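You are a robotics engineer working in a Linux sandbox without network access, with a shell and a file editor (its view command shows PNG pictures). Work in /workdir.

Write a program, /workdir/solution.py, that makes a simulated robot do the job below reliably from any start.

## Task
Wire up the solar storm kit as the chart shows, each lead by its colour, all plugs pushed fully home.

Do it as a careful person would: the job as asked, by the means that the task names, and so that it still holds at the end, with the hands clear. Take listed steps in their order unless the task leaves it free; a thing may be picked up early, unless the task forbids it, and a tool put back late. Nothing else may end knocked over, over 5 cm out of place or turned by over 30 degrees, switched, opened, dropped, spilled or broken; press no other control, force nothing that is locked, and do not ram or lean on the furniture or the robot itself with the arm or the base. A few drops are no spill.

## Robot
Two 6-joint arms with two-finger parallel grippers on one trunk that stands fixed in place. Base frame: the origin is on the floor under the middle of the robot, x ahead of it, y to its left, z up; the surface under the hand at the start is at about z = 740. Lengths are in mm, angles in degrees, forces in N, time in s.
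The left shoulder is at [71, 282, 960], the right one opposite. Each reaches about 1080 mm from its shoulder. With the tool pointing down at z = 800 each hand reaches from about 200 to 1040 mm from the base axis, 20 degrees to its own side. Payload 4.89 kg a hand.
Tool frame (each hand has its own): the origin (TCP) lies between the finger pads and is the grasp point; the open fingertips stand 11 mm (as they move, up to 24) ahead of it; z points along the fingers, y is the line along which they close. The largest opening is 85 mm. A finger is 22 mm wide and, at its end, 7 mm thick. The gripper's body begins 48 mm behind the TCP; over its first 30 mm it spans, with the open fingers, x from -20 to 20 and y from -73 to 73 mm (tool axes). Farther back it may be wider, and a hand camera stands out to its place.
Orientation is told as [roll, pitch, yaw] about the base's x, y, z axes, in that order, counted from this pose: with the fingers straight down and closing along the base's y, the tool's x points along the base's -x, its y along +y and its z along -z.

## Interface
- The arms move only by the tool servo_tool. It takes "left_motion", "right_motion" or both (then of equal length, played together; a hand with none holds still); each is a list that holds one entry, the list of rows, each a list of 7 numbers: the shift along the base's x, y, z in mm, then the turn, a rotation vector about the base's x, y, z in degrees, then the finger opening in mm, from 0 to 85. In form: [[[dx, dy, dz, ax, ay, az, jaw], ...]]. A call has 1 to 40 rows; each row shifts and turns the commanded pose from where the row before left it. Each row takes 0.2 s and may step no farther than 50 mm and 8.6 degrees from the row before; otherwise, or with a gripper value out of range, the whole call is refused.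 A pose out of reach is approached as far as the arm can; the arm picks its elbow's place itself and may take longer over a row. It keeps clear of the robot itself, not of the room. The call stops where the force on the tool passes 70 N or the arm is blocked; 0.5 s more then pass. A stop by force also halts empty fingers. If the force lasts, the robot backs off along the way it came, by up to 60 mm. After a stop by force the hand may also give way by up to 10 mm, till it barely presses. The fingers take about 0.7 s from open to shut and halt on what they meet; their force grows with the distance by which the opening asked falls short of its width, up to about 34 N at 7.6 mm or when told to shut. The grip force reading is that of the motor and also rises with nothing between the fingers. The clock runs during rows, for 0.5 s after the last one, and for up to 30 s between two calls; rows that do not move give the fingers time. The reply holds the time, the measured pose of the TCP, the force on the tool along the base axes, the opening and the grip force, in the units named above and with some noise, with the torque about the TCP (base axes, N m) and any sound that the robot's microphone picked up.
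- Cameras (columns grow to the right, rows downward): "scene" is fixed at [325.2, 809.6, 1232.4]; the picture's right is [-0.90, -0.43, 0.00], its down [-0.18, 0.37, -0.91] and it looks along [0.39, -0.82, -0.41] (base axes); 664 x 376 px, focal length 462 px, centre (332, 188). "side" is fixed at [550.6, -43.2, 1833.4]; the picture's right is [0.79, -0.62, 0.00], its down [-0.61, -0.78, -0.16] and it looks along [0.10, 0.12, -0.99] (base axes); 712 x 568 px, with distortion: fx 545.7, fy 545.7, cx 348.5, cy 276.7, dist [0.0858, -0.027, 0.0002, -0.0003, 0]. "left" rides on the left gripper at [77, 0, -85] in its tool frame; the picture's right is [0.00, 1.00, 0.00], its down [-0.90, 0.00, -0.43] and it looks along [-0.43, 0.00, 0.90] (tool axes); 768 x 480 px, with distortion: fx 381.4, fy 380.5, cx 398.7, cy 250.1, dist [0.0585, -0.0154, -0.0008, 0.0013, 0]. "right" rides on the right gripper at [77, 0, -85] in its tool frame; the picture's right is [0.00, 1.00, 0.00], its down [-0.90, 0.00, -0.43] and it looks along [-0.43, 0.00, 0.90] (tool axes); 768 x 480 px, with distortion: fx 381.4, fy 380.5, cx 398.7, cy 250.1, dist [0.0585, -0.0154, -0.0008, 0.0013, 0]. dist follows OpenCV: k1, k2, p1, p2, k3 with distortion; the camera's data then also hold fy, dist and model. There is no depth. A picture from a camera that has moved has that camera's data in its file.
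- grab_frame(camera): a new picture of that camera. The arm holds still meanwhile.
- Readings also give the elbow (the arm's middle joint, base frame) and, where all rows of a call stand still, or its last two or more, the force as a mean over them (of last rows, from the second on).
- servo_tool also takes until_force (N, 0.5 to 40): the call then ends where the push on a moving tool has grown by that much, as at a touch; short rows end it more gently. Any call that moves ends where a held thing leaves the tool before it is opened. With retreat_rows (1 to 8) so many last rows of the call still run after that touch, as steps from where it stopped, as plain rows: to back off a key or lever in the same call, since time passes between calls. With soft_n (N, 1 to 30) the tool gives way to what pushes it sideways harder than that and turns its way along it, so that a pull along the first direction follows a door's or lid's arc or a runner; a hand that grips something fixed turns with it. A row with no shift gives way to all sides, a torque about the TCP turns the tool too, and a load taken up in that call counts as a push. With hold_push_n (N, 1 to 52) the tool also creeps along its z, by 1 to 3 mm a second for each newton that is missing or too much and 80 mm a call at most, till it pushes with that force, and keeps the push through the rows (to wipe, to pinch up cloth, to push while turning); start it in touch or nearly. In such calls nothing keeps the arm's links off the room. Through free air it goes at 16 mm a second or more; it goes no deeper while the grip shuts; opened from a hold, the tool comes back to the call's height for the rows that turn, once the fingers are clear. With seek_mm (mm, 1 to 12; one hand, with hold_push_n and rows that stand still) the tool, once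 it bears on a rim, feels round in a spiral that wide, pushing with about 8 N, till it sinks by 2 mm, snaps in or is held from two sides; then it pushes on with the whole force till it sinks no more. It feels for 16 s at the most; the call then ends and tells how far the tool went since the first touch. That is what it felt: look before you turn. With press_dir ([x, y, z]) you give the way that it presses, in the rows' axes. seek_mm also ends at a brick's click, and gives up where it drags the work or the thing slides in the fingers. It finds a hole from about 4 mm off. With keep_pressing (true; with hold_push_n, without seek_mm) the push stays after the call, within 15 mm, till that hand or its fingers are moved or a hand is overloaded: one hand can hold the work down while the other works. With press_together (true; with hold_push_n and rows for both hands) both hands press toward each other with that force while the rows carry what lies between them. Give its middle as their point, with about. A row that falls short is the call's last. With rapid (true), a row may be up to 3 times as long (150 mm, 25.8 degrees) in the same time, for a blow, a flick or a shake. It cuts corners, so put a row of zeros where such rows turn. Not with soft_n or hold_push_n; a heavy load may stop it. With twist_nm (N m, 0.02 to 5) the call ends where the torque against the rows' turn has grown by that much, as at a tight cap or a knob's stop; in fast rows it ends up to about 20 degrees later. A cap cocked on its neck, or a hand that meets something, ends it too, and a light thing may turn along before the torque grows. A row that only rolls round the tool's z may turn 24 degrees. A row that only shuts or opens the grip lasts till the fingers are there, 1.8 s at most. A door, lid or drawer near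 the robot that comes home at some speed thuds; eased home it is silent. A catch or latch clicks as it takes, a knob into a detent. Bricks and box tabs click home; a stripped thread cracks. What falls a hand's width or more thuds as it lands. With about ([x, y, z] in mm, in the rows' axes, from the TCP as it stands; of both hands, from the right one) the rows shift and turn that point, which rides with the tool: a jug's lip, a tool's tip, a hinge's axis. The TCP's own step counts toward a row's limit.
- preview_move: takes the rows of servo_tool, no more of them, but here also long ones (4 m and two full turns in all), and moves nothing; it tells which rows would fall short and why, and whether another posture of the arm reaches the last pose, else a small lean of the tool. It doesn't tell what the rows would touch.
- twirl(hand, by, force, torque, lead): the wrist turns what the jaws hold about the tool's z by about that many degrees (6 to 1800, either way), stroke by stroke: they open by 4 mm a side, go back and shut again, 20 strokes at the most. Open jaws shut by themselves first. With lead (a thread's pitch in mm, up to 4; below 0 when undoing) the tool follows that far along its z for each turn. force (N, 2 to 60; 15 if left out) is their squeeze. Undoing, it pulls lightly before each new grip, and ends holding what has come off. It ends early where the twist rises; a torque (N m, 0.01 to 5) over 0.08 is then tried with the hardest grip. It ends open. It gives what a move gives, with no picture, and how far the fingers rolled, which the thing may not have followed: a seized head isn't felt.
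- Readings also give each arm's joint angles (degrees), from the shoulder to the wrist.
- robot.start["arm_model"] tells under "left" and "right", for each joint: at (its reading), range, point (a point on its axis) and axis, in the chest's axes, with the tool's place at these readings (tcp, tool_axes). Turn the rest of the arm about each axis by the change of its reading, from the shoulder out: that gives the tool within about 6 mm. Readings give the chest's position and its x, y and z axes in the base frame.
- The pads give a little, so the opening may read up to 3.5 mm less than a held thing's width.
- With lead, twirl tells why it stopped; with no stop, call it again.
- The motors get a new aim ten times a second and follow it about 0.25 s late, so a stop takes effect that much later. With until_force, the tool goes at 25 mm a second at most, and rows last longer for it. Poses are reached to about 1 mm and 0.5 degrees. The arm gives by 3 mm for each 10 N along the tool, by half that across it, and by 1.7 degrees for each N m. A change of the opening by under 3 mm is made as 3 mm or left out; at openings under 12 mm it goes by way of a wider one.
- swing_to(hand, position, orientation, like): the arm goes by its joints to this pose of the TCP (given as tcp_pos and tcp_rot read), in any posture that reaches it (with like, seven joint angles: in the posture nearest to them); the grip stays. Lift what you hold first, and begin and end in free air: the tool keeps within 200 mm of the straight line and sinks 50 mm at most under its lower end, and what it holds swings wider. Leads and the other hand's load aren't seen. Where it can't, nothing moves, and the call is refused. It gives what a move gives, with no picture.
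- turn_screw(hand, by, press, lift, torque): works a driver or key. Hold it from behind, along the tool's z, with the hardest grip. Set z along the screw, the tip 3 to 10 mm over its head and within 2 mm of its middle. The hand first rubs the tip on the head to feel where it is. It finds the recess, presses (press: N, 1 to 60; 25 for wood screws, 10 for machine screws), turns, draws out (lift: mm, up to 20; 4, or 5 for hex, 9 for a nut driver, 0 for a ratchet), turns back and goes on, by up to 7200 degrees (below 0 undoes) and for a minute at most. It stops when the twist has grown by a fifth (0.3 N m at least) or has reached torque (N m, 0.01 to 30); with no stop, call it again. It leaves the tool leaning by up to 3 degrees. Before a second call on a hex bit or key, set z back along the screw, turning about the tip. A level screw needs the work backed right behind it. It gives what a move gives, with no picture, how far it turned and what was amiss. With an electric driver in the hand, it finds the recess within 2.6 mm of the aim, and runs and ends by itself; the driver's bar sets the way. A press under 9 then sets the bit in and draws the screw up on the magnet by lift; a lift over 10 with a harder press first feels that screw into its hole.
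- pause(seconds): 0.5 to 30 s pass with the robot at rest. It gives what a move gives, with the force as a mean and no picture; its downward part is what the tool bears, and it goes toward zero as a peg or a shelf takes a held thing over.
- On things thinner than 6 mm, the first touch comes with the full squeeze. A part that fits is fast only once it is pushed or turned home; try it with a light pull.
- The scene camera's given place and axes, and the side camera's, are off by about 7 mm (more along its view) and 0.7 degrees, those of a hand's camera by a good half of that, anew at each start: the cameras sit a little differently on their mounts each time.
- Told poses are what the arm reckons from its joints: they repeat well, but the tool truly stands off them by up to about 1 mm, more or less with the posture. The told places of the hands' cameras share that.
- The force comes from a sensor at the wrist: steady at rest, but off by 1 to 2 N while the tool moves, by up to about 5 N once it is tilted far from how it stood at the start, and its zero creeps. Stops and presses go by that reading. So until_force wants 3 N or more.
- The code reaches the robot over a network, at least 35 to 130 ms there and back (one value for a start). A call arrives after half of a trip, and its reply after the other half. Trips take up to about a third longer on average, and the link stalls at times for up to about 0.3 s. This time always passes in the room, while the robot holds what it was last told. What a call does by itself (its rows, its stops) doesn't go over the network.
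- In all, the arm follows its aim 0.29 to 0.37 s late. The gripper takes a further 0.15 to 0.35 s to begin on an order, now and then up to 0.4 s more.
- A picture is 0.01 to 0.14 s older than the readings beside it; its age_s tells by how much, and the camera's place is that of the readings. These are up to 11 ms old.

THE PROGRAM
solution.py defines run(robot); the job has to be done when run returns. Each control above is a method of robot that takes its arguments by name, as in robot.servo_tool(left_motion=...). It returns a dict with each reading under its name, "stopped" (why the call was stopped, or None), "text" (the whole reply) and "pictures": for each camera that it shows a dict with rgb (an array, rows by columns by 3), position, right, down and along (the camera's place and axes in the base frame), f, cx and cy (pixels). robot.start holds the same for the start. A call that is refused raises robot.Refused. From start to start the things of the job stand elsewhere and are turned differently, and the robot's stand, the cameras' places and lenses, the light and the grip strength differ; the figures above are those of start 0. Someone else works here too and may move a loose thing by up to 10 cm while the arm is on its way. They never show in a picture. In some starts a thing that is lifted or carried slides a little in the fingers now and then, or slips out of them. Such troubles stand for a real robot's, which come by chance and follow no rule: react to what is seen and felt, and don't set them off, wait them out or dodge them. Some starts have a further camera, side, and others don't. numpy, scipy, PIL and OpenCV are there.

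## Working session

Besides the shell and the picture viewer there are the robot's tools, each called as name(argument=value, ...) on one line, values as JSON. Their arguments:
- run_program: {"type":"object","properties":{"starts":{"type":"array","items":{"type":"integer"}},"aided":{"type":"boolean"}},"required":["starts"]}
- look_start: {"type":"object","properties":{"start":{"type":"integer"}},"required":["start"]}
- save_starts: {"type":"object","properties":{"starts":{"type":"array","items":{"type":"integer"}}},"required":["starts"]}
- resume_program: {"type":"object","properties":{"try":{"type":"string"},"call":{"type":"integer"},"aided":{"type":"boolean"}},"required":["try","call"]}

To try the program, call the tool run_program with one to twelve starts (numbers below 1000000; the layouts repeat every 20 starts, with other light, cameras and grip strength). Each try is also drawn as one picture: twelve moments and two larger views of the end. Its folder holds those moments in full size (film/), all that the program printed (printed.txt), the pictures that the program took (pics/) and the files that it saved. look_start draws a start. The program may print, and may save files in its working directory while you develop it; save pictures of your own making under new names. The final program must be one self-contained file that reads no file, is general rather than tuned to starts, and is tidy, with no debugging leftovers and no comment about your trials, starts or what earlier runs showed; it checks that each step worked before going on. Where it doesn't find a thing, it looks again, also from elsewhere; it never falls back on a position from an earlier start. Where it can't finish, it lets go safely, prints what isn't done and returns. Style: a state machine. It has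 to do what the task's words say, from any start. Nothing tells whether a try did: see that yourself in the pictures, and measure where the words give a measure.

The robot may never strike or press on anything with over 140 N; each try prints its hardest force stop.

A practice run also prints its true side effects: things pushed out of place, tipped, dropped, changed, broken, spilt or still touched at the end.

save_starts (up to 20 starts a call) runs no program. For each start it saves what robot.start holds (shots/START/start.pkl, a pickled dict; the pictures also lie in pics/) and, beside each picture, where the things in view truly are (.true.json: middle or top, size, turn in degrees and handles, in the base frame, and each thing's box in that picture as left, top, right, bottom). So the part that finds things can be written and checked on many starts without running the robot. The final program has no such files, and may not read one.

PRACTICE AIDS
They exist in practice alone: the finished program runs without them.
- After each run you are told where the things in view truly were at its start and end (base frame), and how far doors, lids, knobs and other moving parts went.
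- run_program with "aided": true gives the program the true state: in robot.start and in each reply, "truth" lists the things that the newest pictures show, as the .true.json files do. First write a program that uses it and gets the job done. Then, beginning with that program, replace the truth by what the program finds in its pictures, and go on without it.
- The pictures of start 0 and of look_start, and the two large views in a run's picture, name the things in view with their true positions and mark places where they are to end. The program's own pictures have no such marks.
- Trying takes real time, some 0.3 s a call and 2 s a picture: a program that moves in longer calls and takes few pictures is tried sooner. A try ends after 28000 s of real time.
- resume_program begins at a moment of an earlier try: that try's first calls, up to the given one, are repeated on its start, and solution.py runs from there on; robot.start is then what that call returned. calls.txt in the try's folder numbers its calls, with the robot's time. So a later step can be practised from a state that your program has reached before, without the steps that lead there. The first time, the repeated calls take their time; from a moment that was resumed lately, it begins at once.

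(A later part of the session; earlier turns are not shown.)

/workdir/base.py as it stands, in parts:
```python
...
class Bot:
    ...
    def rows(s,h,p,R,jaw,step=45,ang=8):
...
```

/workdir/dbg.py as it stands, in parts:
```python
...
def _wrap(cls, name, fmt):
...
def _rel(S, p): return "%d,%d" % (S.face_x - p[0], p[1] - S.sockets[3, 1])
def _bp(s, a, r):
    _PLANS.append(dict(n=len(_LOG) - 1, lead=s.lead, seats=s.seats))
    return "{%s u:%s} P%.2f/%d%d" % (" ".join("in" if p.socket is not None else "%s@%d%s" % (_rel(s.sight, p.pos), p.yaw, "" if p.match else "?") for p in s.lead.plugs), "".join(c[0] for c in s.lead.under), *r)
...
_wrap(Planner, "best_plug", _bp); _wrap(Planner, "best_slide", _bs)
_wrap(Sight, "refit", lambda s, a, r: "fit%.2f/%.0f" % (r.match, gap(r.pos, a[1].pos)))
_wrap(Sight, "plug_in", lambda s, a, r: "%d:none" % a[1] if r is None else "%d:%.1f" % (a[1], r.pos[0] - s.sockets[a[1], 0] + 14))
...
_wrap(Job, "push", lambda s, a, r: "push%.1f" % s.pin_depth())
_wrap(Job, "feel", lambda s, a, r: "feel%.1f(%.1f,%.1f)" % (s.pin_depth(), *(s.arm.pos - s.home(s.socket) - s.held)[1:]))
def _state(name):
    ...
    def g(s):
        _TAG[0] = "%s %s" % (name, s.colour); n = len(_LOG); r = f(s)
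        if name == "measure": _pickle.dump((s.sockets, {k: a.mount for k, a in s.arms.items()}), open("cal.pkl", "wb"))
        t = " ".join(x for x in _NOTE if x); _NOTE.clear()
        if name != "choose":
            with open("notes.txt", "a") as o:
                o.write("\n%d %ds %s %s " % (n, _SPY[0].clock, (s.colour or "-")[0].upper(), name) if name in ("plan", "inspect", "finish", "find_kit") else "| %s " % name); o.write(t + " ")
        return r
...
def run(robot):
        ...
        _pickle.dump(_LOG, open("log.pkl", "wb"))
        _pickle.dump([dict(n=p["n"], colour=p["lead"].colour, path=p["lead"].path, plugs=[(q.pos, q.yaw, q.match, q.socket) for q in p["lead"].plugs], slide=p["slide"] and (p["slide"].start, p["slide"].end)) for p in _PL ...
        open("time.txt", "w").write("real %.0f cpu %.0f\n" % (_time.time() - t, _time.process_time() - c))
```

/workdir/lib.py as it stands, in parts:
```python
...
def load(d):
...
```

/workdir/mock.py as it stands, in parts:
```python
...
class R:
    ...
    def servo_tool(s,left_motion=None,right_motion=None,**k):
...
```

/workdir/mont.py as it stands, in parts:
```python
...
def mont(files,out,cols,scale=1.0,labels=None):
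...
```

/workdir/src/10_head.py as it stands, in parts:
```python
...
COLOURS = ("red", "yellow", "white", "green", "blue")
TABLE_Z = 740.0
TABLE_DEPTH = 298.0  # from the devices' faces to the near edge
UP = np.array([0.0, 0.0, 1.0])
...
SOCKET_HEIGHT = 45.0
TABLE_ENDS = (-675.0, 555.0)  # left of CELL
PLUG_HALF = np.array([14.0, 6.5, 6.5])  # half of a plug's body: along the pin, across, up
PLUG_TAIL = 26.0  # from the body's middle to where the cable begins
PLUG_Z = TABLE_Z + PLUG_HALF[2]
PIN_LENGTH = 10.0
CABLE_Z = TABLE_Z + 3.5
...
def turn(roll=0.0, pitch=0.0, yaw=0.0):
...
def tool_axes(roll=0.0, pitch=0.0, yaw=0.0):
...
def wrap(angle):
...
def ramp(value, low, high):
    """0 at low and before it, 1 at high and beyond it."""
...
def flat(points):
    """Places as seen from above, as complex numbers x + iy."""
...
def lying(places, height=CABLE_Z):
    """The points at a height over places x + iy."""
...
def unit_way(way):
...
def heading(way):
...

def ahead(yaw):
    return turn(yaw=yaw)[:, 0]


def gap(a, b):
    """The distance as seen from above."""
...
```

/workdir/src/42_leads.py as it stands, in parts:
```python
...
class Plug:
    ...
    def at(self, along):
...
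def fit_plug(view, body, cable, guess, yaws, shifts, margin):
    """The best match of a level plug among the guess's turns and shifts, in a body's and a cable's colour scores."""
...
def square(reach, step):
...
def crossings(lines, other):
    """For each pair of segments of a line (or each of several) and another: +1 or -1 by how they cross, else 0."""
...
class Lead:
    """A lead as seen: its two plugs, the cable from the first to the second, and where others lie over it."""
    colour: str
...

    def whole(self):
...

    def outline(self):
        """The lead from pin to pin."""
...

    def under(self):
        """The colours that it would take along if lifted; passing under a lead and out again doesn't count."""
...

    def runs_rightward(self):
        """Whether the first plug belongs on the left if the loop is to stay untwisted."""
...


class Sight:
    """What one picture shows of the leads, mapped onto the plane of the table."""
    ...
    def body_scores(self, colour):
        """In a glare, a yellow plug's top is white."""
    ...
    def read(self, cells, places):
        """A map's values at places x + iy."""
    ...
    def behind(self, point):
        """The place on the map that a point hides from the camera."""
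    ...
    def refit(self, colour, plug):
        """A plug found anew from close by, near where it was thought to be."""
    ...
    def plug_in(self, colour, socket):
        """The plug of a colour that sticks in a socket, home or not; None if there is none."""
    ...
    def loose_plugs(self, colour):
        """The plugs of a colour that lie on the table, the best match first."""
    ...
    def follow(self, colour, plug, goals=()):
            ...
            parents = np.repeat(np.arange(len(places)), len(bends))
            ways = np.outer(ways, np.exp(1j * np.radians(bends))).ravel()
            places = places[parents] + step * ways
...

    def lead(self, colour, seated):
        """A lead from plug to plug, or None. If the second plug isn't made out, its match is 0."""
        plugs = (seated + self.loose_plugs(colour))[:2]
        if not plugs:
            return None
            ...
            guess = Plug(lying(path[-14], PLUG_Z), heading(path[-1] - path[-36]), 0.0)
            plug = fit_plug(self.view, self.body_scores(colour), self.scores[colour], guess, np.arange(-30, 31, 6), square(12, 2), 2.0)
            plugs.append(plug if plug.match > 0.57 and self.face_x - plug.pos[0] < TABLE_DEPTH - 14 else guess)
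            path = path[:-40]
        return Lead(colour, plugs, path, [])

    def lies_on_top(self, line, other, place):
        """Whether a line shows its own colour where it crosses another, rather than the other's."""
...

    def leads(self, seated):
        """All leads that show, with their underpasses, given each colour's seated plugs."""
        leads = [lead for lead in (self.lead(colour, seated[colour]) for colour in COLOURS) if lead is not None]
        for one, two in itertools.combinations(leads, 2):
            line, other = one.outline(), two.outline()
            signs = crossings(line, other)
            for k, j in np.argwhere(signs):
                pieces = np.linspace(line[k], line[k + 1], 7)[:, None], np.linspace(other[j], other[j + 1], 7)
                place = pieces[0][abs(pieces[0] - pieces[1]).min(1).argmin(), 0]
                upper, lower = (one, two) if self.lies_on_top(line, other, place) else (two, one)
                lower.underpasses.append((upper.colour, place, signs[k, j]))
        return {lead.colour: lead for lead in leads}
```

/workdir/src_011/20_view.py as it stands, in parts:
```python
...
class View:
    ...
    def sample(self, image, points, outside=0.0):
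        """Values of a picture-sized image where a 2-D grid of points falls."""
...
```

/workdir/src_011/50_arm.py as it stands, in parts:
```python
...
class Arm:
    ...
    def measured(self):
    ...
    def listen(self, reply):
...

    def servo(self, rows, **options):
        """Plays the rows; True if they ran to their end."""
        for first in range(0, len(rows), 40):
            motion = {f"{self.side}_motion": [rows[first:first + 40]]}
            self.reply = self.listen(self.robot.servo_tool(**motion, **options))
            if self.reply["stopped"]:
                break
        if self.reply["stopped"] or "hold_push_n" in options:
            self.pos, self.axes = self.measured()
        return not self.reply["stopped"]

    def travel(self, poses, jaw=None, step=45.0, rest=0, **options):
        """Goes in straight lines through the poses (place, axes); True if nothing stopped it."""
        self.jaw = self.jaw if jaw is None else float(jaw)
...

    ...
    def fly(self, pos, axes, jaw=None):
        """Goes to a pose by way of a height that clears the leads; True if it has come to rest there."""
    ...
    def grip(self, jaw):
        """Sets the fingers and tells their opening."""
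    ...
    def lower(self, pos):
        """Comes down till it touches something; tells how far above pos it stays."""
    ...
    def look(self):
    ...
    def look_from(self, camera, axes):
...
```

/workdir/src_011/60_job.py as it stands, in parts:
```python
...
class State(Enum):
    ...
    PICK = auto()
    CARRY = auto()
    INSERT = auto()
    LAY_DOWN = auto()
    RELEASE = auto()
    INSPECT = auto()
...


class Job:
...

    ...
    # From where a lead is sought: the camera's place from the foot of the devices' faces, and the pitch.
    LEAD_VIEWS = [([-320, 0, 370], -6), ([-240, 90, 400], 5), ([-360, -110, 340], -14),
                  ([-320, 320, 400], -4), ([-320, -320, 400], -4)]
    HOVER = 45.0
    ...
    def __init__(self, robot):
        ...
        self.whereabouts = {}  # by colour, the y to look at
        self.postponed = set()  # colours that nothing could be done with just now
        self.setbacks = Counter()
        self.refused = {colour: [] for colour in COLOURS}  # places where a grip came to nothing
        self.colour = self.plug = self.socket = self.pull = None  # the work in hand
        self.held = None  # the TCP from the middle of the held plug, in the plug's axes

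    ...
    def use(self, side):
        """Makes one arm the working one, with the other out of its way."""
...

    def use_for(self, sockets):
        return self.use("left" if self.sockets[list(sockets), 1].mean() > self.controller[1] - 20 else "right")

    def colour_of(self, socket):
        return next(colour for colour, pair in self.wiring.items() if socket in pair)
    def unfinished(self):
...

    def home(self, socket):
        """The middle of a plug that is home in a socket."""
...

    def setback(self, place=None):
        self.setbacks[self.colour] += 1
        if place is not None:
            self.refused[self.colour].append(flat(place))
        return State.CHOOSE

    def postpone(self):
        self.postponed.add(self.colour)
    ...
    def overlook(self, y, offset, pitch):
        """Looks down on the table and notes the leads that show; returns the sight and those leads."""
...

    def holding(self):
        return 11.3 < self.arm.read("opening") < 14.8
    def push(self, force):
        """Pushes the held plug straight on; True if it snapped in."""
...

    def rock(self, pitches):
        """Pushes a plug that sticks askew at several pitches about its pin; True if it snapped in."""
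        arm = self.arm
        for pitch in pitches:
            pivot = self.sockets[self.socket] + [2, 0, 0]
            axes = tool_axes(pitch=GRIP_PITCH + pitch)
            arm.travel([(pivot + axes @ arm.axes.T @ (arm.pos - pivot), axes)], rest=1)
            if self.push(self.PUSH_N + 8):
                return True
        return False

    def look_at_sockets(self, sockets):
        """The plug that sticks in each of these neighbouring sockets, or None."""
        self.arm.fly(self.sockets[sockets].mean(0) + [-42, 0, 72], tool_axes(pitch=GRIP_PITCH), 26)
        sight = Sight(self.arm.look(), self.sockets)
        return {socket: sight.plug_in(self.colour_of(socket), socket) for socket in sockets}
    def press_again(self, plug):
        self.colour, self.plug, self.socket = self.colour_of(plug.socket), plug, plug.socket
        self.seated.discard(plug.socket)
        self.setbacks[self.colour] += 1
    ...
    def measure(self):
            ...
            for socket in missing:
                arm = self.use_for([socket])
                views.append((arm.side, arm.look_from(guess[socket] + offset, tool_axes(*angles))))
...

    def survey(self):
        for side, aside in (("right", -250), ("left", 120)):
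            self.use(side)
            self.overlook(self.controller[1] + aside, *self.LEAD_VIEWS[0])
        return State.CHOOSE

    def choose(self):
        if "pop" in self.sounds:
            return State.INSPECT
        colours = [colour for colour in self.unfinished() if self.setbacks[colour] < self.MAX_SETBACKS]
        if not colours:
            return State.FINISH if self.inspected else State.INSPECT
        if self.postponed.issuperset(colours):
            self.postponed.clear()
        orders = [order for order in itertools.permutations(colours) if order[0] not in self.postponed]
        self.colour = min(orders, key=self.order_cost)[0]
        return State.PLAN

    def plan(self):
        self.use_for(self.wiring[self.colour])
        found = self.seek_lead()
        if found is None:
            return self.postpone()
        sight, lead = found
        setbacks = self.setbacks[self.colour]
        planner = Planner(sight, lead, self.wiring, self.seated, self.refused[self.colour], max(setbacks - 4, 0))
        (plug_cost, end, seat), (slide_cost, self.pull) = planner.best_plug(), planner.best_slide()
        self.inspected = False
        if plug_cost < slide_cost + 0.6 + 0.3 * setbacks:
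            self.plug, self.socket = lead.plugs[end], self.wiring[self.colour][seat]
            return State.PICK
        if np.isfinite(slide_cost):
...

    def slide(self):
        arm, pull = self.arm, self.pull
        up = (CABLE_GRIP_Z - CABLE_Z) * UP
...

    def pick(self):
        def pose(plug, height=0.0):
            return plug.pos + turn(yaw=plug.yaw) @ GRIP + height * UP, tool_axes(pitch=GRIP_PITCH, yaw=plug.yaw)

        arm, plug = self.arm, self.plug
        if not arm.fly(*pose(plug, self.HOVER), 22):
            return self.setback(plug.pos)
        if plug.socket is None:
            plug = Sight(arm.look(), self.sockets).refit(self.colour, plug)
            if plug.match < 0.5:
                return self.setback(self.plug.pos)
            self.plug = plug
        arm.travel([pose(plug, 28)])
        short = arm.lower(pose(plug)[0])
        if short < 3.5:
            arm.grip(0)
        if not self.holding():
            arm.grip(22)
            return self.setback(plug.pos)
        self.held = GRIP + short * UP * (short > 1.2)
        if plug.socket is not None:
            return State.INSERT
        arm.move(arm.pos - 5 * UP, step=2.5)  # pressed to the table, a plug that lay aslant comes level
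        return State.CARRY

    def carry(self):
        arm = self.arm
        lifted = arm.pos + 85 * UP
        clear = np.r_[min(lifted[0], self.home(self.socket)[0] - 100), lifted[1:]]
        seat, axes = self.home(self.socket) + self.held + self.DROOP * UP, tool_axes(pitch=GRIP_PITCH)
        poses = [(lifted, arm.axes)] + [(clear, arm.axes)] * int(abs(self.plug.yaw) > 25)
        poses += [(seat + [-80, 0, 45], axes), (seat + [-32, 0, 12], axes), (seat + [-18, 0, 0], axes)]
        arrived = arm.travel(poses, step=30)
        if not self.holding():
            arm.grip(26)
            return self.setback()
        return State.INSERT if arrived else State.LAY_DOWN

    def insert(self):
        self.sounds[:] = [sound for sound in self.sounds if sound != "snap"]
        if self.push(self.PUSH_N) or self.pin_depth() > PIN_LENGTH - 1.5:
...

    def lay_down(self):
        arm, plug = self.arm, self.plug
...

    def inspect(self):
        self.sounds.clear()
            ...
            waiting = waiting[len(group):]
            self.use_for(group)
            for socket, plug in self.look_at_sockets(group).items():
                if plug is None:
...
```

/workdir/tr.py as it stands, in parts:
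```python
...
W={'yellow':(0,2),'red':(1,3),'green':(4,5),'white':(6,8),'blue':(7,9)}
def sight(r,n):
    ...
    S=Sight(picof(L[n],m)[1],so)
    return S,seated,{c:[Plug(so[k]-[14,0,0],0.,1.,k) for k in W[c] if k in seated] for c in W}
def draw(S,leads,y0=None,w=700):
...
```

```bash
cd /workdir && python - <<'E'
import re
s=open('src/42_leads.py').read()
old=s[s.index("    def under(self):"):s.index("    def runs_rightward(self):")]
new='''    def passes_under(self, colour):
        """How often it passes under another lead; in and out again counts as never."""
        return sum(sign for upper, _, sign in self.underpasses if upper == colour)

    def under(self):
        """The colours that it would take along if lifted."""
        return {colour for colour in COLOURS if self.passes_under(colour)}

'''
s=s.replace(old,new)
s=s.replace('''    """A lead as seen: its two plugs, the cable from the first to the second, and where others lie over it."""''','''    """A lead as seen: its left and right plug, the cable between them, and where others lie over it."""''')
s=s.replace('''    def lead(self, colour, seated):
        """A lead from plug to plug, or None. If the second plug isn't made out, its match is 0."""
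        plugs = (seated + self.loose_plugs(colour))[:2]
''','''    def lead(self, colour, left, right):
        """A lead, or None, given the plug or None in either of its sockets. A plug not made out has the match 0."""
        plugs = ([plug for plug in (left, right) if plug] + self.loose_plugs(colour))[:2]
''')
s=s.replace('''            plug = fit_plug(self.view, self.body_scores(colour), self.scores[colour], guess, np.arange(-30, 31, 6), square(12, 2), 2.0)
''','''            plug = fit_plug(self.view, self.body_scores(colour), self.scores[colour], guess,
                            np.arange(-30, 31, 6), square(12, 2), 2.0)
''')
s=s.replace('''        return Lead(colour, plugs, path, [])
''','''        lead = Lead(colour, plugs, path, [])
        return lead if left or (not right and lead.runs_rightward()) else Lead(colour, plugs[::-1], path[::-1], [])
''')
old=s[s.index("    def leads(self, seated):"):]
new='''    def leads(self, seated):
        """All leads that show, with their underpasses, given by colour the plug or None in either socket."""
        leads = [lead for lead in (self.lead(colour, *seated[colour]) for colour in COLOURS) if lead]
        for one, two in itertools.combinations(leads, 2):
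            line, other = one.outline(), two.outline()
            signs = crossings(line, other)
            for k, j in np.argwhere(signs):
                pieces = np.linspace(line[k], line[k + 1], 7)[:, None], np.linspace(other[j], other[j + 1], 7)
                place = pieces[0][abs(pieces[0] - pieces[1]).min(1).argmin(), 0]
                if self.lies_on_top(line, other, place):
                    two.underpasses.append((one.colour, place, -signs[k, j]))
                else:
                    one.underpasses.append((two.colour, place, signs[k, j]))
        return {lead.colour: lead for lead in leads}
'''
s=s.replace(old,new)
open('src/42_leads.py','w').write(s)
E
cat > src/45_plan.py <<'E'


# ---------------------------------------------------------------- what to do with a lead

GRIP_PITCH = -18.0
GRIP = np.array([-12.0, 0.0, 21.7])  # the TCP from the middle of a held plug, in the plug's axes
CABLE_GRIP_Z = TABLE_Z + 24.9
MAX_YAW = 130.0
TAUT = 338.0  # from this distance on, one plug drags the other
GRIPPER = np.array([[x * a, y * b, z] for x, y, z in ((11, 20, 24), (20, 73, -48), (40, 73, -78)) for a in (-1, 1)
                    for b in (-1, 1)] + [[110, -55, -80], [110, 55, -80]], float)  # its corners, in tool axes
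SHOULDERS = {"left": 60 + 420j, "right": 60 - 420j}  # the axes that the arms swing about
WRIST_REACH = 878.0


def plug_wrist(places, yaws):
    """The wrist's place when the hand holds a plug."""
    return places - 87 * facing(yaws)


def spare_reach(side, one, other):
    """How much farther an arm could reach than to both of these places of its wrist."""
    return WRIST_REACH - np.maximum(abs(one - SHOULDERS[side]), abs(other - SHOULDERS[side]))


def best_reach(one, other):
    return np.maximum(spare_reach("left", one, other), spare_reach("right", one, other))


@dataclass
class Slide:
    """A pull on a cable: the grip's place and yaw at the start and at the end."""
    start: np.ndarray
    start_yaw: float
    end: np.ndarray
    end_yaw: float

    def wrists(self):
        return flat(self.start), flat(self.end)


@dataclass
class Transfer:
    """A plug's way from where it is to a socket, or to another spot on the table."""
    plug: Plug
    goal: Plug
    lift: float = 85.0

    def wrists(self):
        return tuple(plug_wrist(flat(plug.pos), plug.yaw) for plug in (self.plug, self.goal))


def home(sockets, socket):
    """A plug that is home in a socket."""
    return Plug(sockets[socket] - [PLUG_HALF[0], 0, 0], 0.0, 1.0, socket)


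def loop_height(depth):
    """How high a plugged lead's loop hangs over the table, this far before the devices."""
    return np.clip(SOCKET_HEIGHT - 0.3 * (depth - 40), 10, SOCKET_HEIGHT)


def would_cover(sockets, lead):
    """Whether a loop between two sockets would come down on a lead."""
    span, offsets = gap(*sockets), flat(sockets.mean(0)) - lead.outline()
    return bool(((offsets.real / (250 - 0.4 * span)) ** 2 + (offsets.imag / (span / 2 + 18)) ** 4 < 1).any())


def trail(nodes, slack, grip, ends):
    """Where a lead's nodes come to lie as the one with the index grip is drawn to each of the ends."""
    reach = np.maximum(abs(nodes - nodes[grip]), np.minimum(slack, TAUT - 20))
    places = np.tile(nodes, (len(ends), 1))
    for share in np.linspace(0, 1, 13)[1:]:
        hand = nodes[grip] + share * (ends[:, None] - nodes[grip])
        places = hand + (places - hand) * np.minimum(1, reach / (abs(places - hand) + 1e-6))
    return places


def spread(nodes, runs, grip, places):
    """Corrects the trailed places of a loose lead: the stiff cable keeps its plugs apart as it swings round."""
    before, after = nodes[[0, -1]], places[:, [0, -1]]
    swing = np.angle((after.mean(1) - places[:, grip]) / (before.mean() - nodes[grip]))
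    lack = 0.9 * (before[0] - before[1]) * np.exp(0.8j * swing) - (after[:, 0] - after[:, 1])
    return places + np.outer(lack * ramp(abs(after - before).mean(1), 5, 60), (runs[grip] - runs) / np.ptp(runs))


def fan(lengths):
    """Steps of these lengths, all round."""
    return np.outer(lengths, facing(np.arange(0, 360, 10))).ravel()


class Planner:
    """Weighs plugging one end of a lead against first pulling its cable or setting a plug down elsewhere.

    Places are complex numbers x + iy; a shape is a row of them, the lead's nodes from plug to plug. The left
    plug goes to the left socket, unless the ends are crossed. A cost of 1 is about the trouble of one more move.
    `leeway` is by how much the fingers may crowd other leads.
    """

    PLUG_HAND = flat(GRIPPER @ tool_axes(pitch=GRIP_PITCH).T + GRIP)
    CABLE_HAND = flat(GRIPPER @ tool_axes().T)

    def __init__(self, sight, leads, colour, wiring, seated, refused, leeway):
        self.sight, self.lead, self.refused, self.leeway = sight, leads[colour], np.array(refused, complex), leeway
        self.homes = [home(sight.sockets, socket) for socket in wiring[colour]]
        self.seats = np.array([flat(plug.pos) for plug in self.homes])
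        self.loose = np.array([plug.socket is None for plug in self.lead.plugs])
        self.yaws = np.array([plug.yaw for plug in self.lead.plugs])
        steps = np.linspace(0, len(self.lead.path) - 1, len(self.lead.path) // 20 + 2).astype(int)
        self.nodes = np.r_[flat(self.lead.plugs[0].pos), self.lead.path[steps], flat(self.lead.plugs[1].pos)]
        self.runs = np.r_[-PLUG_TAIL, steps, steps[-1] + PLUG_TAIL]
        self.from_end = abs(self.runs - self.runs[[0, -1], None])
        others = {other: pair for other, pair in wiring.items() if other != colour}
        free = {other: self.lying_mask(other) for other, pair in others.items() if not seated.issuperset(pair)}
        hanging = {other: self.hanging_mask(other, seated.intersection(pair))
                   for other, pair in others.items() if not seated.isdisjoint(pair)}
        upper = self.lead.under()
        self.to_lying, self.to_hanging = self.distances(free.values()), self.distances(hanging.values())
        self.to_upper = self.distances(masks[other] for masks in (free, hanging) for other in upper & masks.keys())
        self.dragging = 1.5 * bool(upper & free.keys())
        self.linking = max((self.link_cost(sight.sockets[list(wiring[other]), 1]) for other in upper), default=0)
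        self.clasped = [leads[other] for other in upper & free.keys() if colour in leads[other].under()]
        self.crossing = 0.2 + 2 * ramp(abs(self.seats[0] - self.seats[1]), 170, 260)

    def link_cost(self, sockets_y):
        """The cost of ending up looped through another lead: little if their sockets are neighbours."""
        apart = max(sockets_y.min() - self.seats.imag.max(), self.seats.imag.min() - sockets_y.max())
        return 0.3 + self.loose.all() + 4 * ramp(apart, 40, 240)

    def lying_mask(self, colour):
        """Another lead's cells, without the glints on this lead's plugs."""
        sight = self.sight
        spines = [sight.behind(plug.at(a) + 3 * UP) for plug in self.lead.plugs for a in np.linspace(-PLUG_TAIL, 20, 8)]
        mask = (sight.maps[colour] > 0.5) & ~sight.overhang
        mask[mask] = abs(flat(sight.points[mask])[:, None] - spines).min(1) > 10
        return mask

    def hanging_mask(self, colour, sockets):
        """The cells beneath a plugged lead."""
        sight = self.sight
        points = sight.points + (TABLE_Z + loop_height(sight.depth) - CABLE_Z)[..., None] * UP
        mask = (sight.view.sample(sight.scores[colour], points) > 0.5) & (sight.depth > 55)
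        for socket in sockets:
            mask |= (sight.depth <= 55) & (abs(points[..., 1] - sight.sockets[socket, 1]) < 6)
        return mask & ~sight.overhang

    def distances(self, masks):
        """A function that tells how far places are from the masks' cells; specks don't count."""
        taken = np.zeros(self.sight.depth.shape, bool)
        for mask in masks:
            labels, _ = ndimage.label(mask, np.ones((3, 3)))
            taken |= mask & (np.bincount(labels.ravel())[labels] > 10)
        field = np.minimum(cv2.distanceTransform((~taken).astype(np.uint8), cv2.DIST_L2, 5), 200) * self.sight.CELL
        return lambda places: self.sight.read(field, places) + self.leeway

    def room(self, places, yaws, hand):
        """How far a hand at these places and yaws keeps from the devices, the wall and its wrist's stop."""
        corners = places[..., None] + facing(yaws)[..., None] * hand
        wall = self.sight.sockets[3, 1] + TABLE_ENDS[0]
        return np.minimum.reduce([self.sight.face_x - 3 - corners.real.max(-1), corners.imag.min(-1) - wall,
                                  MAX_YAW - abs(yaws)])

    def margin(self, places, yaws):
        """How much room other things leave to spare for gripping plugs that lie so."""
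        way = facing(yaws)
        return np.minimum.reduce([self.to_lying(places - 4 * way) - 19, self.to_hanging(places - 10 * way) - 28,
                                  self.room(places, wrap(yaws), self.PLUG_HAND),
                                  places.real - (self.sight.face_x - TABLE_DEPTH + 16)])

    def own_margin(self, shapes, end):
        """How much room the rest of the lead leaves to spare for gripping one end's plug."""
        plug, other, cable = shapes[:, -end], shapes[:, end - 1], shapes[:, self.from_end[end] > 70]
        return np.minimum(abs(plug - other) - 42, abs(cable - plug[:, None]).min(1, initial=99) - 23)

    def refusals(self, places):
        return (abs(places[..., None] - self.refused) < 16).sum(-1)

    def gripping_costs(self, shapes, yaws, end, doubt):
        """For each shape: the cost of taking one end's plug, if its place is known to within doubt."""
        margin = np.minimum(self.margin(shapes[:, -end], yaws), self.own_margin(shapes, end))
        return 3 * ramp(margin, doubt, 0) + self.refusals(shapes[:, -end]) + 0.3 * ramp(abs(wrap(yaws)), 50, MAX_YAW)

    def can_grip(self, end):
        return self.loose[end] and self.lead.plugs[end].match > 0 and self.margin(self.nodes[-end], self.yaws[end]) > 0

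    def plugging_costs(self, shapes, yaws, doubt):
        """For each shape and its plugs' yaws: the cost of bringing either end to either seat next."""
        costs = np.full((len(shapes), 2, 2), np.inf)
        for end in np.flatnonzero(self.loose):
            gripping = self.gripping_costs(shapes, yaws[:, end], end, doubt)
            for seat in range(2) if self.loose.all() else [end]:
                spare = best_reach(plug_wrist(shapes[:, -end], yaws[:, end]), plug_wrist(self.seats[seat], 0))
                costs[:, end, seat] = gripping + 3 * ramp(spare, doubt, 0) + np.maximum(-spare, 0) / 100
                if self.loose.all():
                    costs[:, end, seat] += (self.crossing * (seat != end)
                                            + self.aftermath(end, self.seats[seat], shapes[:, end - 1], yaws[:, 1 - end], doubt))
        return costs

    def aftermath(self, end, seat, places, yaws, doubt):
        """The cost of how the other plug, now at places and yaws, will lie once this end is in a seat."""
        away = places - seat
        way, dragged, stretch = unit_way(away), np.maximum(abs(away) - TAUT, 0), ramp(abs(away), 190, TAUT)
        left_at = places - dragged * way
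        margin = self.margin(left_at, yaws + 0.75 * stretch * wrap(heading(away) - yaws))
        tail = left_at[:, None] - way[:, None] * np.arange(30, 110, 15)
        aside = away.imag * (1 if end else -1)
        return (ramp(margin, doubt + 6 * stretch + 0.2 * dragged, 0) + dragged / 300 + abs(away) / 3000
                + ramp(aside, 70, 40) + 2 * self.crossing * ramp(aside, 30, 0)
                + 0.5 * stretch * ramp(self.to_hanging(tail).min(1), 16, 8))

    def pluggings(self):
        """The cost and the transfer for each way to plug an end as the lead lies."""
        costs = self.plugging_costs(self.nodes[None], self.yaws[None], 2.0)[0]
        for end, seat in np.argwhere(np.isfinite(costs)):
            move = Transfer(self.lead.plugs[end], self.homes[seat])
            if self.can_grip(end) and best_reach(*move.wrists()) > 0:
                yield costs[end, seat] + (not self.lead.whole()) + self.linking + self.dragging, move

    def slides(self):
        """The cost and the best pull for each node where the cable can be gripped."""
        for k in range(2, len(self.nodes) - 2):
            place = self.nodes[k]
            beside = abs(self.nodes - place)[abs(self.runs - self.runs[k]) > 50].min(initial=99)
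            if (self.sight.read(self.sight.maps[self.lead.colour], place) > 0.4 and beside > 28
                    and 25 < self.sight.face_x - place.real < TABLE_DEPTH - 14 and (self.from_end[~self.loose, k] > 210).all()
                    and self.to_lying(place) > 21 and self.to_hanging(place) > 28):
                yield self.best_slide(k)

    def best_slide(self, k):
        face_x, start, before = self.sight.face_x, self.nodes[k], self.nodes[[0, -1]]
        pulls = fan(np.arange(35, 300, 20))
        ends = start + pulls
        shapes = trail(self.nodes, (0.8 if self.loose.all() else 0.86) * abs(self.runs - self.runs[k]), k, ends)
        if self.loose.all():
            shapes = spread(self.nodes, self.runs, k, shapes)
        plugs = shapes[:, [0, -1]]
        moved, depth = abs(plugs - before), face_x - plugs.real
        turned = ramp(moved, 5, 60) * heading((plugs - ends[:, None]) / (before - start))
        twist = np.clip(turned[:, self.loose].mean(1), -55, 55)
        start_yaw = wrap(2 * heading(self.nodes[k + 1] - self.nodes[k - 1]) + twist) / 2 - twist / 2
        shares = np.linspace(0, 1, 25)
        wake = before[:, None] + (plugs - before)[..., None] * shares[6:]
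        askew = abs(heading(pulls / (start - before[self.loose].mean())))
        on_table = (depth < 252 - 0.1 * abs(pulls)[:, None]) | (depth < face_x - before.real + 1)
        allowed = ((moved[:, self.loose].max(1) > 25) & (moved[:, ~self.loose] < 1).all(1) & (askew < 85)
                   & on_table.all(1) & (depth.mean(1) < 230) & (ends.real > 280) & (ends.real < face_x - 70)
                   & (ends.imag < self.sight.sockets[3, 1] + TABLE_ENDS[1] - 60) & (best_reach(start, ends) > 0)
                   & (self.to_hanging(start + np.outer(pulls, shares)).min(1) > 26)
                   & (self.room(np.full_like(ends, start), start_yaw, self.CABLE_HAND) > 0)
                   & (self.room(ends, start_yaw + twist, self.CABLE_HAND) > 0))
        to_loops = np.where(abs(shapes - self.nodes) > 10, self.to_hanging(shapes), 99)
        covered = np.maximum((self.linking + self.dragging) * ramp(self.to_upper(shapes).min(1), 28, 6),
                             ramp(to_loops.min(1), 28, 6))
        snagging = ((self.to_lying(wake).min(2) < 9) & (moved > 20)).any(1)
        costs = (self.plugging_costs(shapes, self.yaws + turned, 14.0).min((1, 2)) + covered + self.dragging
                 + 0.5 * snagging + abs(pulls) / 1000 + 0.5 * ramp(abs(pulls), 160, 300) + 0.3 * ramp(askew, 40, 85)
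                 + self.refusals(start) + 0.6 * ramp(abs(self.runs[k] - self.runs.mean()), 30, 200) * self.loose.all())
        costs[~allowed] = np.inf
        best = costs.argmin()
        return costs[best], Slide(lying(start), start_yaw[best], lying(ends[best]), start_yaw[best] + twist[best])

    def walks(self):
        """The cost and the best transfer to another spot for each plug that can be gripped."""
        return [self.best_walk(end) for end in range(2) if self.can_grip(end)]

    def best_walk(self, end):
        start, run = self.nodes[-end], self.from_end[end]
        steps = fan(np.arange(30, 330, 12))
        spots, depth = start + steps, self.sight.face_x - (start + steps).real
        shapes = trail(self.nodes, 0.86 * run, -end, spots)
        clear_run = min((run[abs(self.nodes - place).argmin()] for _, place, _ in self.lead.underpasses), default=run.max())
        lift = 30.0 if self.lead.underpasses else 85.0
        neck = abs(run - min(90, clear_run)).argmin()
        yaws = np.tile(self.yaws, (len(spots), 1))
        yaws[:, end] += 0.8 * heading((spots - shapes[:, neck]) / (start - self.nodes[neck] + 1e-6))
        margin = np.minimum(self.margin(spots, yaws[:, end]), self.own_margin(shapes, end))
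        near, track = run < run.max() / 2, start + np.outer(steps, np.linspace(0, 1, 25))
        allowed = ((clear_run > 40) & (abs(shapes - self.nodes)[:, run >= clear_run].max(1) < 8) & (margin > 3)
                   & (abs(spots - shapes[:, neck]) > 0.85 * abs(start - self.nodes[neck])) & (depth > 50) & (depth < 240)
                   & ~crossings(shapes[:, near], self.nodes[~near]).any((1, 2))
                   & (spots.imag < self.sight.sockets[3, 1] + TABLE_ENDS[1] - 60)
                   & (best_reach(plug_wrist(start, self.yaws[end]), plug_wrist(spots, yaws[:, end])) > 0)
                   & ((self.to_hanging(track).min(1) > 26) | (lift > SOCKET_HEIGHT)))
        costs = self.plugging_costs(shapes, yaws, 8.0).min((1, 2)) + self.linking + self.dragging
        for partner in self.clasped:  # a clasp is undone once this lead lies only under its partner, not over it too
            undone = crossings(shapes, partner.outline()).sum((1, 2)) == self.lead.passes_under(partner.colour)
            costs[undone] = (ramp(margin, 22, 3) + abs(steps) / 300)[undone]
        costs += 0.15 + abs(steps) / 1000 + self.gripping_costs(self.nodes[None], self.yaws[[end]], end, 2.0)
        costs[~allowed] = np.inf
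        best = costs.argmin()
        return costs[best], Transfer(self.lead.plugs[end], Plug(lying(spots[best], PLUG_Z), wrap(yaws[best, end])), lift)

    def best_move(self, detour):
        """The least cost and its move; any move that plugs nothing costs `detour` more."""
        moves = [*self.pluggings(), *((cost + detour, move) for cost, move in (*self.slides(), *self.walks()))]
        return min(moves, key=lambda move: move[0], default=(np.inf, None))
E
python - <<'E'
s=open('/workdir/src/10_head.py').read()
s=s.replace('''def ahead(yaw):''','''def facing(yaw):
    return np.exp(1j * np.radians(yaw))


def ahead(yaw):''')
open('/workdir/src/10_head.py','w').write(s)
s=open('/workdir/src/42_leads.py').read()
s=s.replace("ways = np.outer(ways, np.exp(1j * np.radians(bends))).ravel()","ways = np.outer(ways, facing(bends)).ravel()")
open('/workdir/src/42_leads.py','w').write(s)
E
```

```text
(no output)
```

```bash
cd /workdir && python - <<'E'
s=open('src/50_arm.py').read()
old=s[s.index("    def servo(self"):s.index("    def travel(self")]
new='''    def servo(self, rows, **options):
        """Plays the rows; True if they ran to their end."""
        for first in range(0, len(rows), 40):
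            motion = {f"{self.side}_motion": [rows[first:first + 40]]}
            self.reply = self.listen(self.robot.servo_tool(**motion, **options))
            cut_short = self.reply["stopped"] or "out of reach" in self.reply["text"]
            if cut_short:
                break
        if cut_short or "hold_push_n" in options:
            self.pos, self.axes = self.measured()
        return not cut_short

'''
s=s.replace(old,new); open('src/50_arm.py','w').write(s)

s=open('src/60_job.py').read()
def rep(a,b,cnt=1):
    global s
    assert s.count(a)>=1,a
    s=s.replace(a,b)
def between(a,b,new):
    global s
    i=s.index(a); j=s.index(b,i); s=s[:i]+new+s[j:]
rep("    CARRY = auto()\n","    SET_DOWN = auto()\n    CARRY = auto()\n")
rep("    LAY_DOWN = auto()\n","    WITHDRAW = auto()\n")
rep("State.LAY_DOWN","State.WITHDRAW")
rep('''    LEAD_VIEWS = [([-320, 0, 370], -6), ([-240, 90, 400], 5), ([-360, -110, 340], -14),
                  ([-320, 320, 400], -4), ([-320, -320, 400], -4)]''','''    LEAD_VIEWS = [([-345, 0, 420], -3), ([-280, 90, 400], 4), ([-360, -110, 350], -12),
                  ([-345, 320, 420], -3), ([-345, -320, 420], -3)]''')
rep('''        self.postponed = set()  # colours that nothing could be done with just now
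''','''        self.trouble = {}  # by colour, how hard its best move looked since the last one was made
''')
rep('''        self.colour = self.plug = self.socket = self.pull = None  # the work in hand
''','''        self.colour = self.move = None  # the work in hand
''')
between("    def use_for(self","    def colour_of",'''    def side_of(self, sockets):
        return "left" if self.sockets[list(sockets), 1].mean() > self.controller[1] - 20 else "right"

''')
between("    def home(self","    def setback",'''    def workable(self):
        return [colour for colour in self.unfinished() if self.setbacks[colour] < self.MAX_SETBACKS]

    def is_home(self, plug):
        return plug.pos[0] > home(self.sockets, plug.socket).pos[0] - 3.5

''')
between("    def postpone(self","    def holding",'''    def overlook(self, side, y, offset, pitch):
        """Looks down on the table and notes the leads that show well; returns the sight and all leads in it."""
        camera = self.controller + [offset[0], np.clip(y + offset[1] - self.controller[1], -460, 400), offset[2]]
        side = side if abs(camera[1]) < 130 else "left" if camera[1] > 0 else "right"
        sight = Sight(self.use(side).look_from(camera, tool_axes(pitch=pitch)), self.sockets)
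        leads = sight.leads({colour: [home(self.sockets, socket) if socket in self.seated else None for socket in pair]
                             for colour, pair in self.wiring.items()})
        for colour, lead in leads.items():
            y = lead.outline().imag.mean()
            if colour not in self.leads or (lead.whole() and abs(y - camera[1]) < 270):
                self.leads[colour], self.whereabouts[colour] = lead, y
        return sight, leads

    def seek_lead(self):
        """A sight of the lead in hand with all leads in it, if need be from several places; None if it is nowhere."""
        sockets = list(self.wiring[self.colour])
        target = self.sockets[sockets, 1].mean()
        best, first = None, self.setbacks[self.colour] // 3 % 3
        for count, (offset, pitch) in enumerate(self.LEAD_VIEWS[first:] + self.LEAD_VIEWS[:first], 1):
            y = best[1][self.colour].outline().imag.mean() if best else self.whereabouts.get(self.colour, target)
            sight, leads = self.overlook(self.side_of(sockets), 0.8 * y + 0.2 * target, offset, pitch)
            if self.colour in leads and (best is None or leads[self.colour].whole()):
                best = sight, leads
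            if best and (best[1][self.colour].whole() or count >= 3):
                break
        return best

    def order_cost(self, order):
        """How many more moves it would take to wire the leads in this order. Those on top had best go first."""
        first = order[0]
        cost = self.trouble.get(first, 0) + 0.3 * max(self.setbacks[first] - 3, 0)
        cost -= 1.5 * len(self.seated.intersection(self.wiring[first])) + 0.5 * (first == self.colour)
        leads = {colour: self.leads[colour] for colour in order if colour in self.leads}
        for colour, lead in leads.items():
            earlier, later = order[:order.index(colour)], order[order.index(colour) + 1:]
            cost += 5 * any(lead.passes_under(other) for other in later)
            cost += 0.5 * any(other in later for other, _, _ in lead.underpasses)
            cost -= colour == first and any(lead.passes_under(c) and leads[c].passes_under(colour) for c in leads)
            loops = sum(would_cover(self.sockets[list(self.wiring[other])], lead) for other in earlier)
            way = abs(lead.outline().imag.mean() - self.sockets[list(self.wiring[colour]), 1].mean())
            cost += 0.4 * loops + (0.5 + way / 250) * (loops > 0)
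        return cost

    def next_colour(self):
        return min(itertools.permutations(self.workable()), key=self.order_cost)[0]

    def pin_depth(self):
        """How far the held plug's pin is in its socket, going by the hand's place."""
        pos, axes = self.arm.measured()
        middle = pos - axes @ tool_axes(pitch=GRIP_PITCH).T @ self.held
        return middle[0] - self.move.goal.pos[0] + PIN_LENGTH

    def holding_pose(self, plug, height=0.0):
        """The hand's pose when it holds a plug at its place, or so much above it."""
        return plug.pos + turn(yaw=plug.yaw) @ self.held + height * UP, tool_axes(pitch=GRIP_PITCH, yaw=plug.yaw)

''')
between("    def rock(self","    def look_at_sockets",'''    def rock(self, pitches):
        """Pushes a plug that sticks askew at several pitches about its pin, till it is in or slides in the fingers."""
        arm, pivot = self.arm, self.sockets[self.move.goal.socket] + [2, 0, 0]
        for pitch in pitches:
            axes = tool_axes(pitch=GRIP_PITCH + pitch)
            arm.travel([(pivot + axes @ arm.axes.T @ (arm.pos - pivot), axes)], rest=1, until_force=20)
            if self.push(self.PUSH_N + 8) or self.pin_depth() > PIN_LENGTH + 1.5:
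                break

''')
rep('''        self.arm.fly(self.sockets[sockets].mean(0) + [-42, 0, 72], tool_axes(pitch=GRIP_PITCH), 26)
''','''        self.use(self.side_of(sockets)).fly(self.sockets[sockets].mean(0) + [-42, 0, 72], tool_axes(pitch=GRIP_PITCH), 26)
''')
rep('''        self.colour, self.plug, self.socket = self.colour_of(plug.socket), plug, plug.socket
''','''        self.colour, self.move = self.colour_of(plug.socket), Transfer(plug, home(self.sockets, plug.socket))
''')
rep("arm = self.use_for([socket])","arm = self.use(self.side_of([socket]))")
between("    def survey(self","    def slide(self",'''    def survey(self):
        for side, aside in (("right", -250), ("left", 130)):
            self.overlook(side, self.controller[1] + aside, *self.LEAD_VIEWS[0])
        return State.CHOOSE

    def choose(self):
        if "pop" in self.sounds:
            return State.INSPECT
        if not self.workable():
            return State.FINISH if self.inspected else State.INSPECT
        self.colour = self.next_colour()
        return State.PLAN

    def plan(self):
        colour, setbacks, weighed = self.colour, self.setbacks[self.colour], self.colour in self.trouble
        cost, found = np.inf, self.seek_lead()
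        if found is not None:
            planner = Planner(*found, colour, self.wiring, self.seated, self.refused[colour], max(setbacks - 4, 0))
            cost, self.move = planner.best_move(0.6 + 0.3 * setbacks)
        self.trouble[colour] = np.clip(cost - 1.2, 0, 7)
        if np.isinf(cost):
            return self.setback()
        if not weighed and self.next_colour() != colour:
            return State.CHOOSE
        self.trouble.clear()
        self.inspected = False
        spare, side = {side: spare_reach(side, *self.move.wrists()) for side in self.arms}, self.side_of(self.wiring[colour])
        self.use(side if spare[side] > 0 else max(spare, key=spare.get))
        return State.SLIDE if isinstance(self.move, Slide) else State.PICK

''')
rep("arm, pull = self.arm, self.pull","arm, pull = self.arm, self.move")
rep('''        self.setbacks[self.colour] += 1
        return State.CHOOSE if "pop" in self.sounds or self.setbacks[self.colour] >= self.MAX_SETBACKS else State.PLAN
''','''        return self.setback()
''')
between("    def pick(self","    def insert(self",'''    def pick(self):
        arm, plug, self.held = self.arm, self.move.plug, GRIP
        if not arm.fly(*self.holding_pose(plug, self.HOVER), 22):
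            return self.setback(plug.pos)
        if plug.socket is None:
            plug = Sight(arm.look(), self.sockets).refit(self.colour, plug)
            if plug.match < 0.5:
                return self.setback(self.move.plug.pos)
            self.move.plug = plug
        arm.travel([self.holding_pose(plug, 28)])
        short = arm.lower(self.holding_pose(plug)[0])
        if short < 3.5:
            arm.grip(0)
        if not self.holding():
            arm.grip(22)
            return self.setback(plug.pos)
        self.held = GRIP + short * UP * (short > 1.2)
        if plug.socket is not None:
            return State.INSERT
        arm.move(arm.pos - 5 * UP, step=2.5)  # pressed to the table, a plug that lay aslant comes level
        return State.SET_DOWN if self.move.goal.socket is None else State.CARRY

    def set_down(self):
        arm, goal, lift = self.arm, self.move.goal, self.move.lift
        raised = np.r_[arm.pos[:2], self.holding_pose(goal, lift)[0][2]]
        arm.travel([(raised, arm.axes), self.holding_pose(goal, lift), self.holding_pose(goal, 20)], step=20)
        arm.lower(np.r_[arm.pos[:2], self.holding_pose(goal)[0][2]])
        arm.grip(24)
        self.whereabouts[self.colour] += 0.4 * (goal.pos[1] - self.whereabouts[self.colour])
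        return self.setback()

    def carry(self):
        arm, goal = self.arm, self.move.goal
        lifted = arm.pos + self.move.lift * UP
        clear = np.r_[min(lifted[0], goal.pos[0] - 100), lifted[1:]]
        seat, axes = self.holding_pose(goal, self.DROOP)
        poses = [(lifted, arm.axes)] + [(clear, arm.axes)] * int(abs(self.move.plug.yaw) > 25)
        poses += [(seat + [-80, 0, 45], axes), (seat + [-32, 0, 12], axes), (seat + [-18, 0, 0], axes)]
        arrived = arm.travel(poses, step=30)
        self.whereabouts[self.colour] += 0.4 * (goal.pos[1] - self.whereabouts[self.colour])
        if not self.holding():
            arm.grip(26)
            return self.setback()
        return State.INSERT if arrived else State.WITHDRAW

''')
between("    def lay_down(self","    def inspect(self",'''    def withdraw(self):
        arm, plug, goal = self.arm, self.move.plug, self.move.goal
        back = np.r_[min(arm.pos[0], goal.pos[0] - 45), arm.pos[1:]]
        arm.travel([(back, arm.axes), (back + [-60, 0, 45], arm.axes)], step=30)
        self.refused[self.colour].append(flat(plug.pos))
        self.move = Transfer(goal, plug if plug.socket is None else Plug(lying(flat(goal.pos) - 100, PLUG_Z), 0.0))
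        return State.SET_DOWN

    def release(self):
        socket = self.move.goal.socket
        self.arm.grip(26)
        self.arm.move(self.arm.pos + [-16, 0, 50], step=25)
        plug = Sight(self.arm.look(), self.sockets).plug_in(self.colour, socket)
        if plug is None:
            return self.setback()
        if not self.is_home(plug) or ("snap" not in self.sounds and self.move.plug.socket is None):
            return self.press_again(plug)
        self.seated.add(socket)
        return State.CHOOSE

''')
rep("            self.use_for(group)\n","")
open('src/60_job.py','w').write(s)

s=open('dbg.py').read()
i=s.index("def _bp("); j=s.index("_wrap(Sight, \"refit\"")
s=s[:i]+'''def _mv(S, m):
    if m is None: return "-"
    if isinstance(m, Slide): return "slide %s>%s" % (_rel(S, m.start), _rel(S, m.end))
    return "%s>%s" % (_rel(S, m.plug.pos), "#%d" % m.goal.socket if m.goal.socket is not None else "%s@%d" % (_rel(S, m.goal.pos), m.goal.yaw))
def _bm(s, a, r):
    m = r[1]
    _PLANS.append(dict(n=len(_LOG) - 1, colour=s.lead.colour, seated=set(_JOB[0].seated), refused=s.refused, leeway=s.leeway, detour=a[0],
                       move=m and ((m.start, m.end) if isinstance(m, Slide) else (m.plug.pos, m.goal.pos))))
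    return "{%s u:%s} %.2f %s" % (" ".join("in" if p.socket is not None else "%s@%d%s" % (_rel(s.sight, p.pos), p.yaw, "" if p.match else "?") for p in s.lead.plugs), "".join(c[0] for c in s.lead.under()), r[0], _mv(s.sight, m))
_JOB = []
_wrap(Planner, "best_move", _bm)
_wrap(Job, "survey", lambda s, a, r: _JOB.append(s) or " ".join(c[0] + "".join("<" + u[0] for u in l.under()) for c, l in s.leads.items()))
'''+s[j:]
s=s.replace("s.arm.pos - s.home(s.socket) - s.held","s.arm.pos - s.move.goal.pos - s.held")
i=s.index("        _pickle.dump([dict(n=p["); j=s.index('        open("time.txt"')
s=s[:i]+'        _pickle.dump(_PLANS, open("plans.pkl", "wb"))\n'+s[j:]
s=s.replace('("plan", "inspect", "finish", "find_kit")','("plan", "inspect", "finish", "find_kit", "survey")')
open('dbg.py','w').write(s)
s=open('tr.py').read()
s=s.replace("{c:[Plug(so[k]-[14,0,0],0.,1.,k) for k in W[c] if k in seated] for c in W}","{c:[home(so,k) if k in seated else None for k in W[c]] for c in W}")
open('tr.py','w').write(s)
E
cat > t8.py <<'E'
from tr import *
# t8.py cols scale start:n:colourletter ...   replay planner
ims=[];lab=[]
for a in sys.argv[3:]:
    r,n,c=a.split(':'); c=next(x for x in COLOURS if x[0]==c)
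    S,seated,sp=sight(r,n); leads=S.leads(sp); im,px=draw(S,leads); t=time.time()
    P=Planner(S,leads,c,W,seated,[],0)
    txt=[]
    for name,ms,col in (('P',list(P.pluggings()),(0,0,0)),('S',list(P.slides()),(255,0,255)),('W',P.walks(),(255,255,0))):
        if not ms: continue
        cost,m=min(ms,key=lambda m:m[0]); txt.append('%s%.2f'%(name,cost+0.6*(name!='P')))
        if np.isinf(cost): continue
        p,q=(m.start,m.end) if name=='S' else (m.plug.pos,m.goal.pos)
        cv2.arrowedLine(im,tuple(px(flat(p)).tolist()),tuple(px(flat(q)).tolist()),col,2,tipLength=.05)
        if name=='W': cv2.line(im,tuple(px(flat(m.goal.at(-26))).tolist()),tuple(px(flat(m.goal.at(20))).tolist()),(255,128,0),4)
    ims.append(im); lab.append(a+' '+' '.join(txt)+' u:'+''.join(x[0] for x in leads[c].under()))
print('%.1fs'%(time.time()-t)); mont(ims,'v/a.png',int(sys.argv[1]),float(sys.argv[2]),lab)
E
sh build.sh; grep -h survey -A1 runs/011_start121/notes.txt | cut -c1-100 | head; for s in 121 122 128 132 135 127 131 137; do python - <<E
from lib import *
L=load('011_start$s'); print($s,[(n,e['tag']) for n,e in enumerate(L) if e['call']=='grab_frame' and e['tag'].startswith(('survey','plan'))][:6])
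E
done
```

```text
1 1s - find_kit  | read_chart  | measure  | survey  
28 51s G plan {105,-151@14 79,-251@14 u:} P0.07/00 S0.11(268,-219>298,-201) | pick fit1.00/0 g12.8 |
121 [(24, 'survey None'), (27, 'survey None'), (30, 'plan green'), (45, 'plan green'), (55, 'plan green'), (67, 'plan green')]
122 [(24, 'survey None'), (27, 'survey None'), (29, 'plan yellow'), (46, 'plan yellow'), (56, 'plan yellow'), (66, 'plan yellow')]
128 [(24, 'survey None'), (27, 'survey None'), (30, 'plan blue'), (43, 'plan blue'), (56, 'plan white'), (66, 'plan white')]
132 [(24, 'survey None'), (27, 'survey None'), (30, 'plan green'), (43, 'plan green'), (56, 'plan blue'), (72, 'plan blue')]
135 [(24, 'survey None'), (27, 'survey None'), (29, 'plan yellow'), (39, 'plan yellow'), (52, 'plan yellow'), (62, 'plan yellow')]
127 [(24, 'survey None'), (27, 'survey None'), (30, 'plan green'), (43, 'plan green'), (56, 'plan blue'), (69, 'plan blue')]
131 [(24, 'survey None'), (27, 'survey None'), (30, 'plan white'), (43, 'plan white'), (53, 'plan white'), (63, 'plan white')]
137 [(24, 'survey None'), (27, 'survey None'), (30, 'plan green'), (43, 'plan green'), (56, 'plan blue'), (71, 'plan blue')]
```

```bash
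cd /workdir && python t8.py 3 0.95 121:24:g 121:24:b 121:27:w 122:27:w 128:27:r 128:24:g 132:27:y 131:27:y 135:27:y 127:27:w 137:27:w 137:27:y
```

```text
0.0s
```

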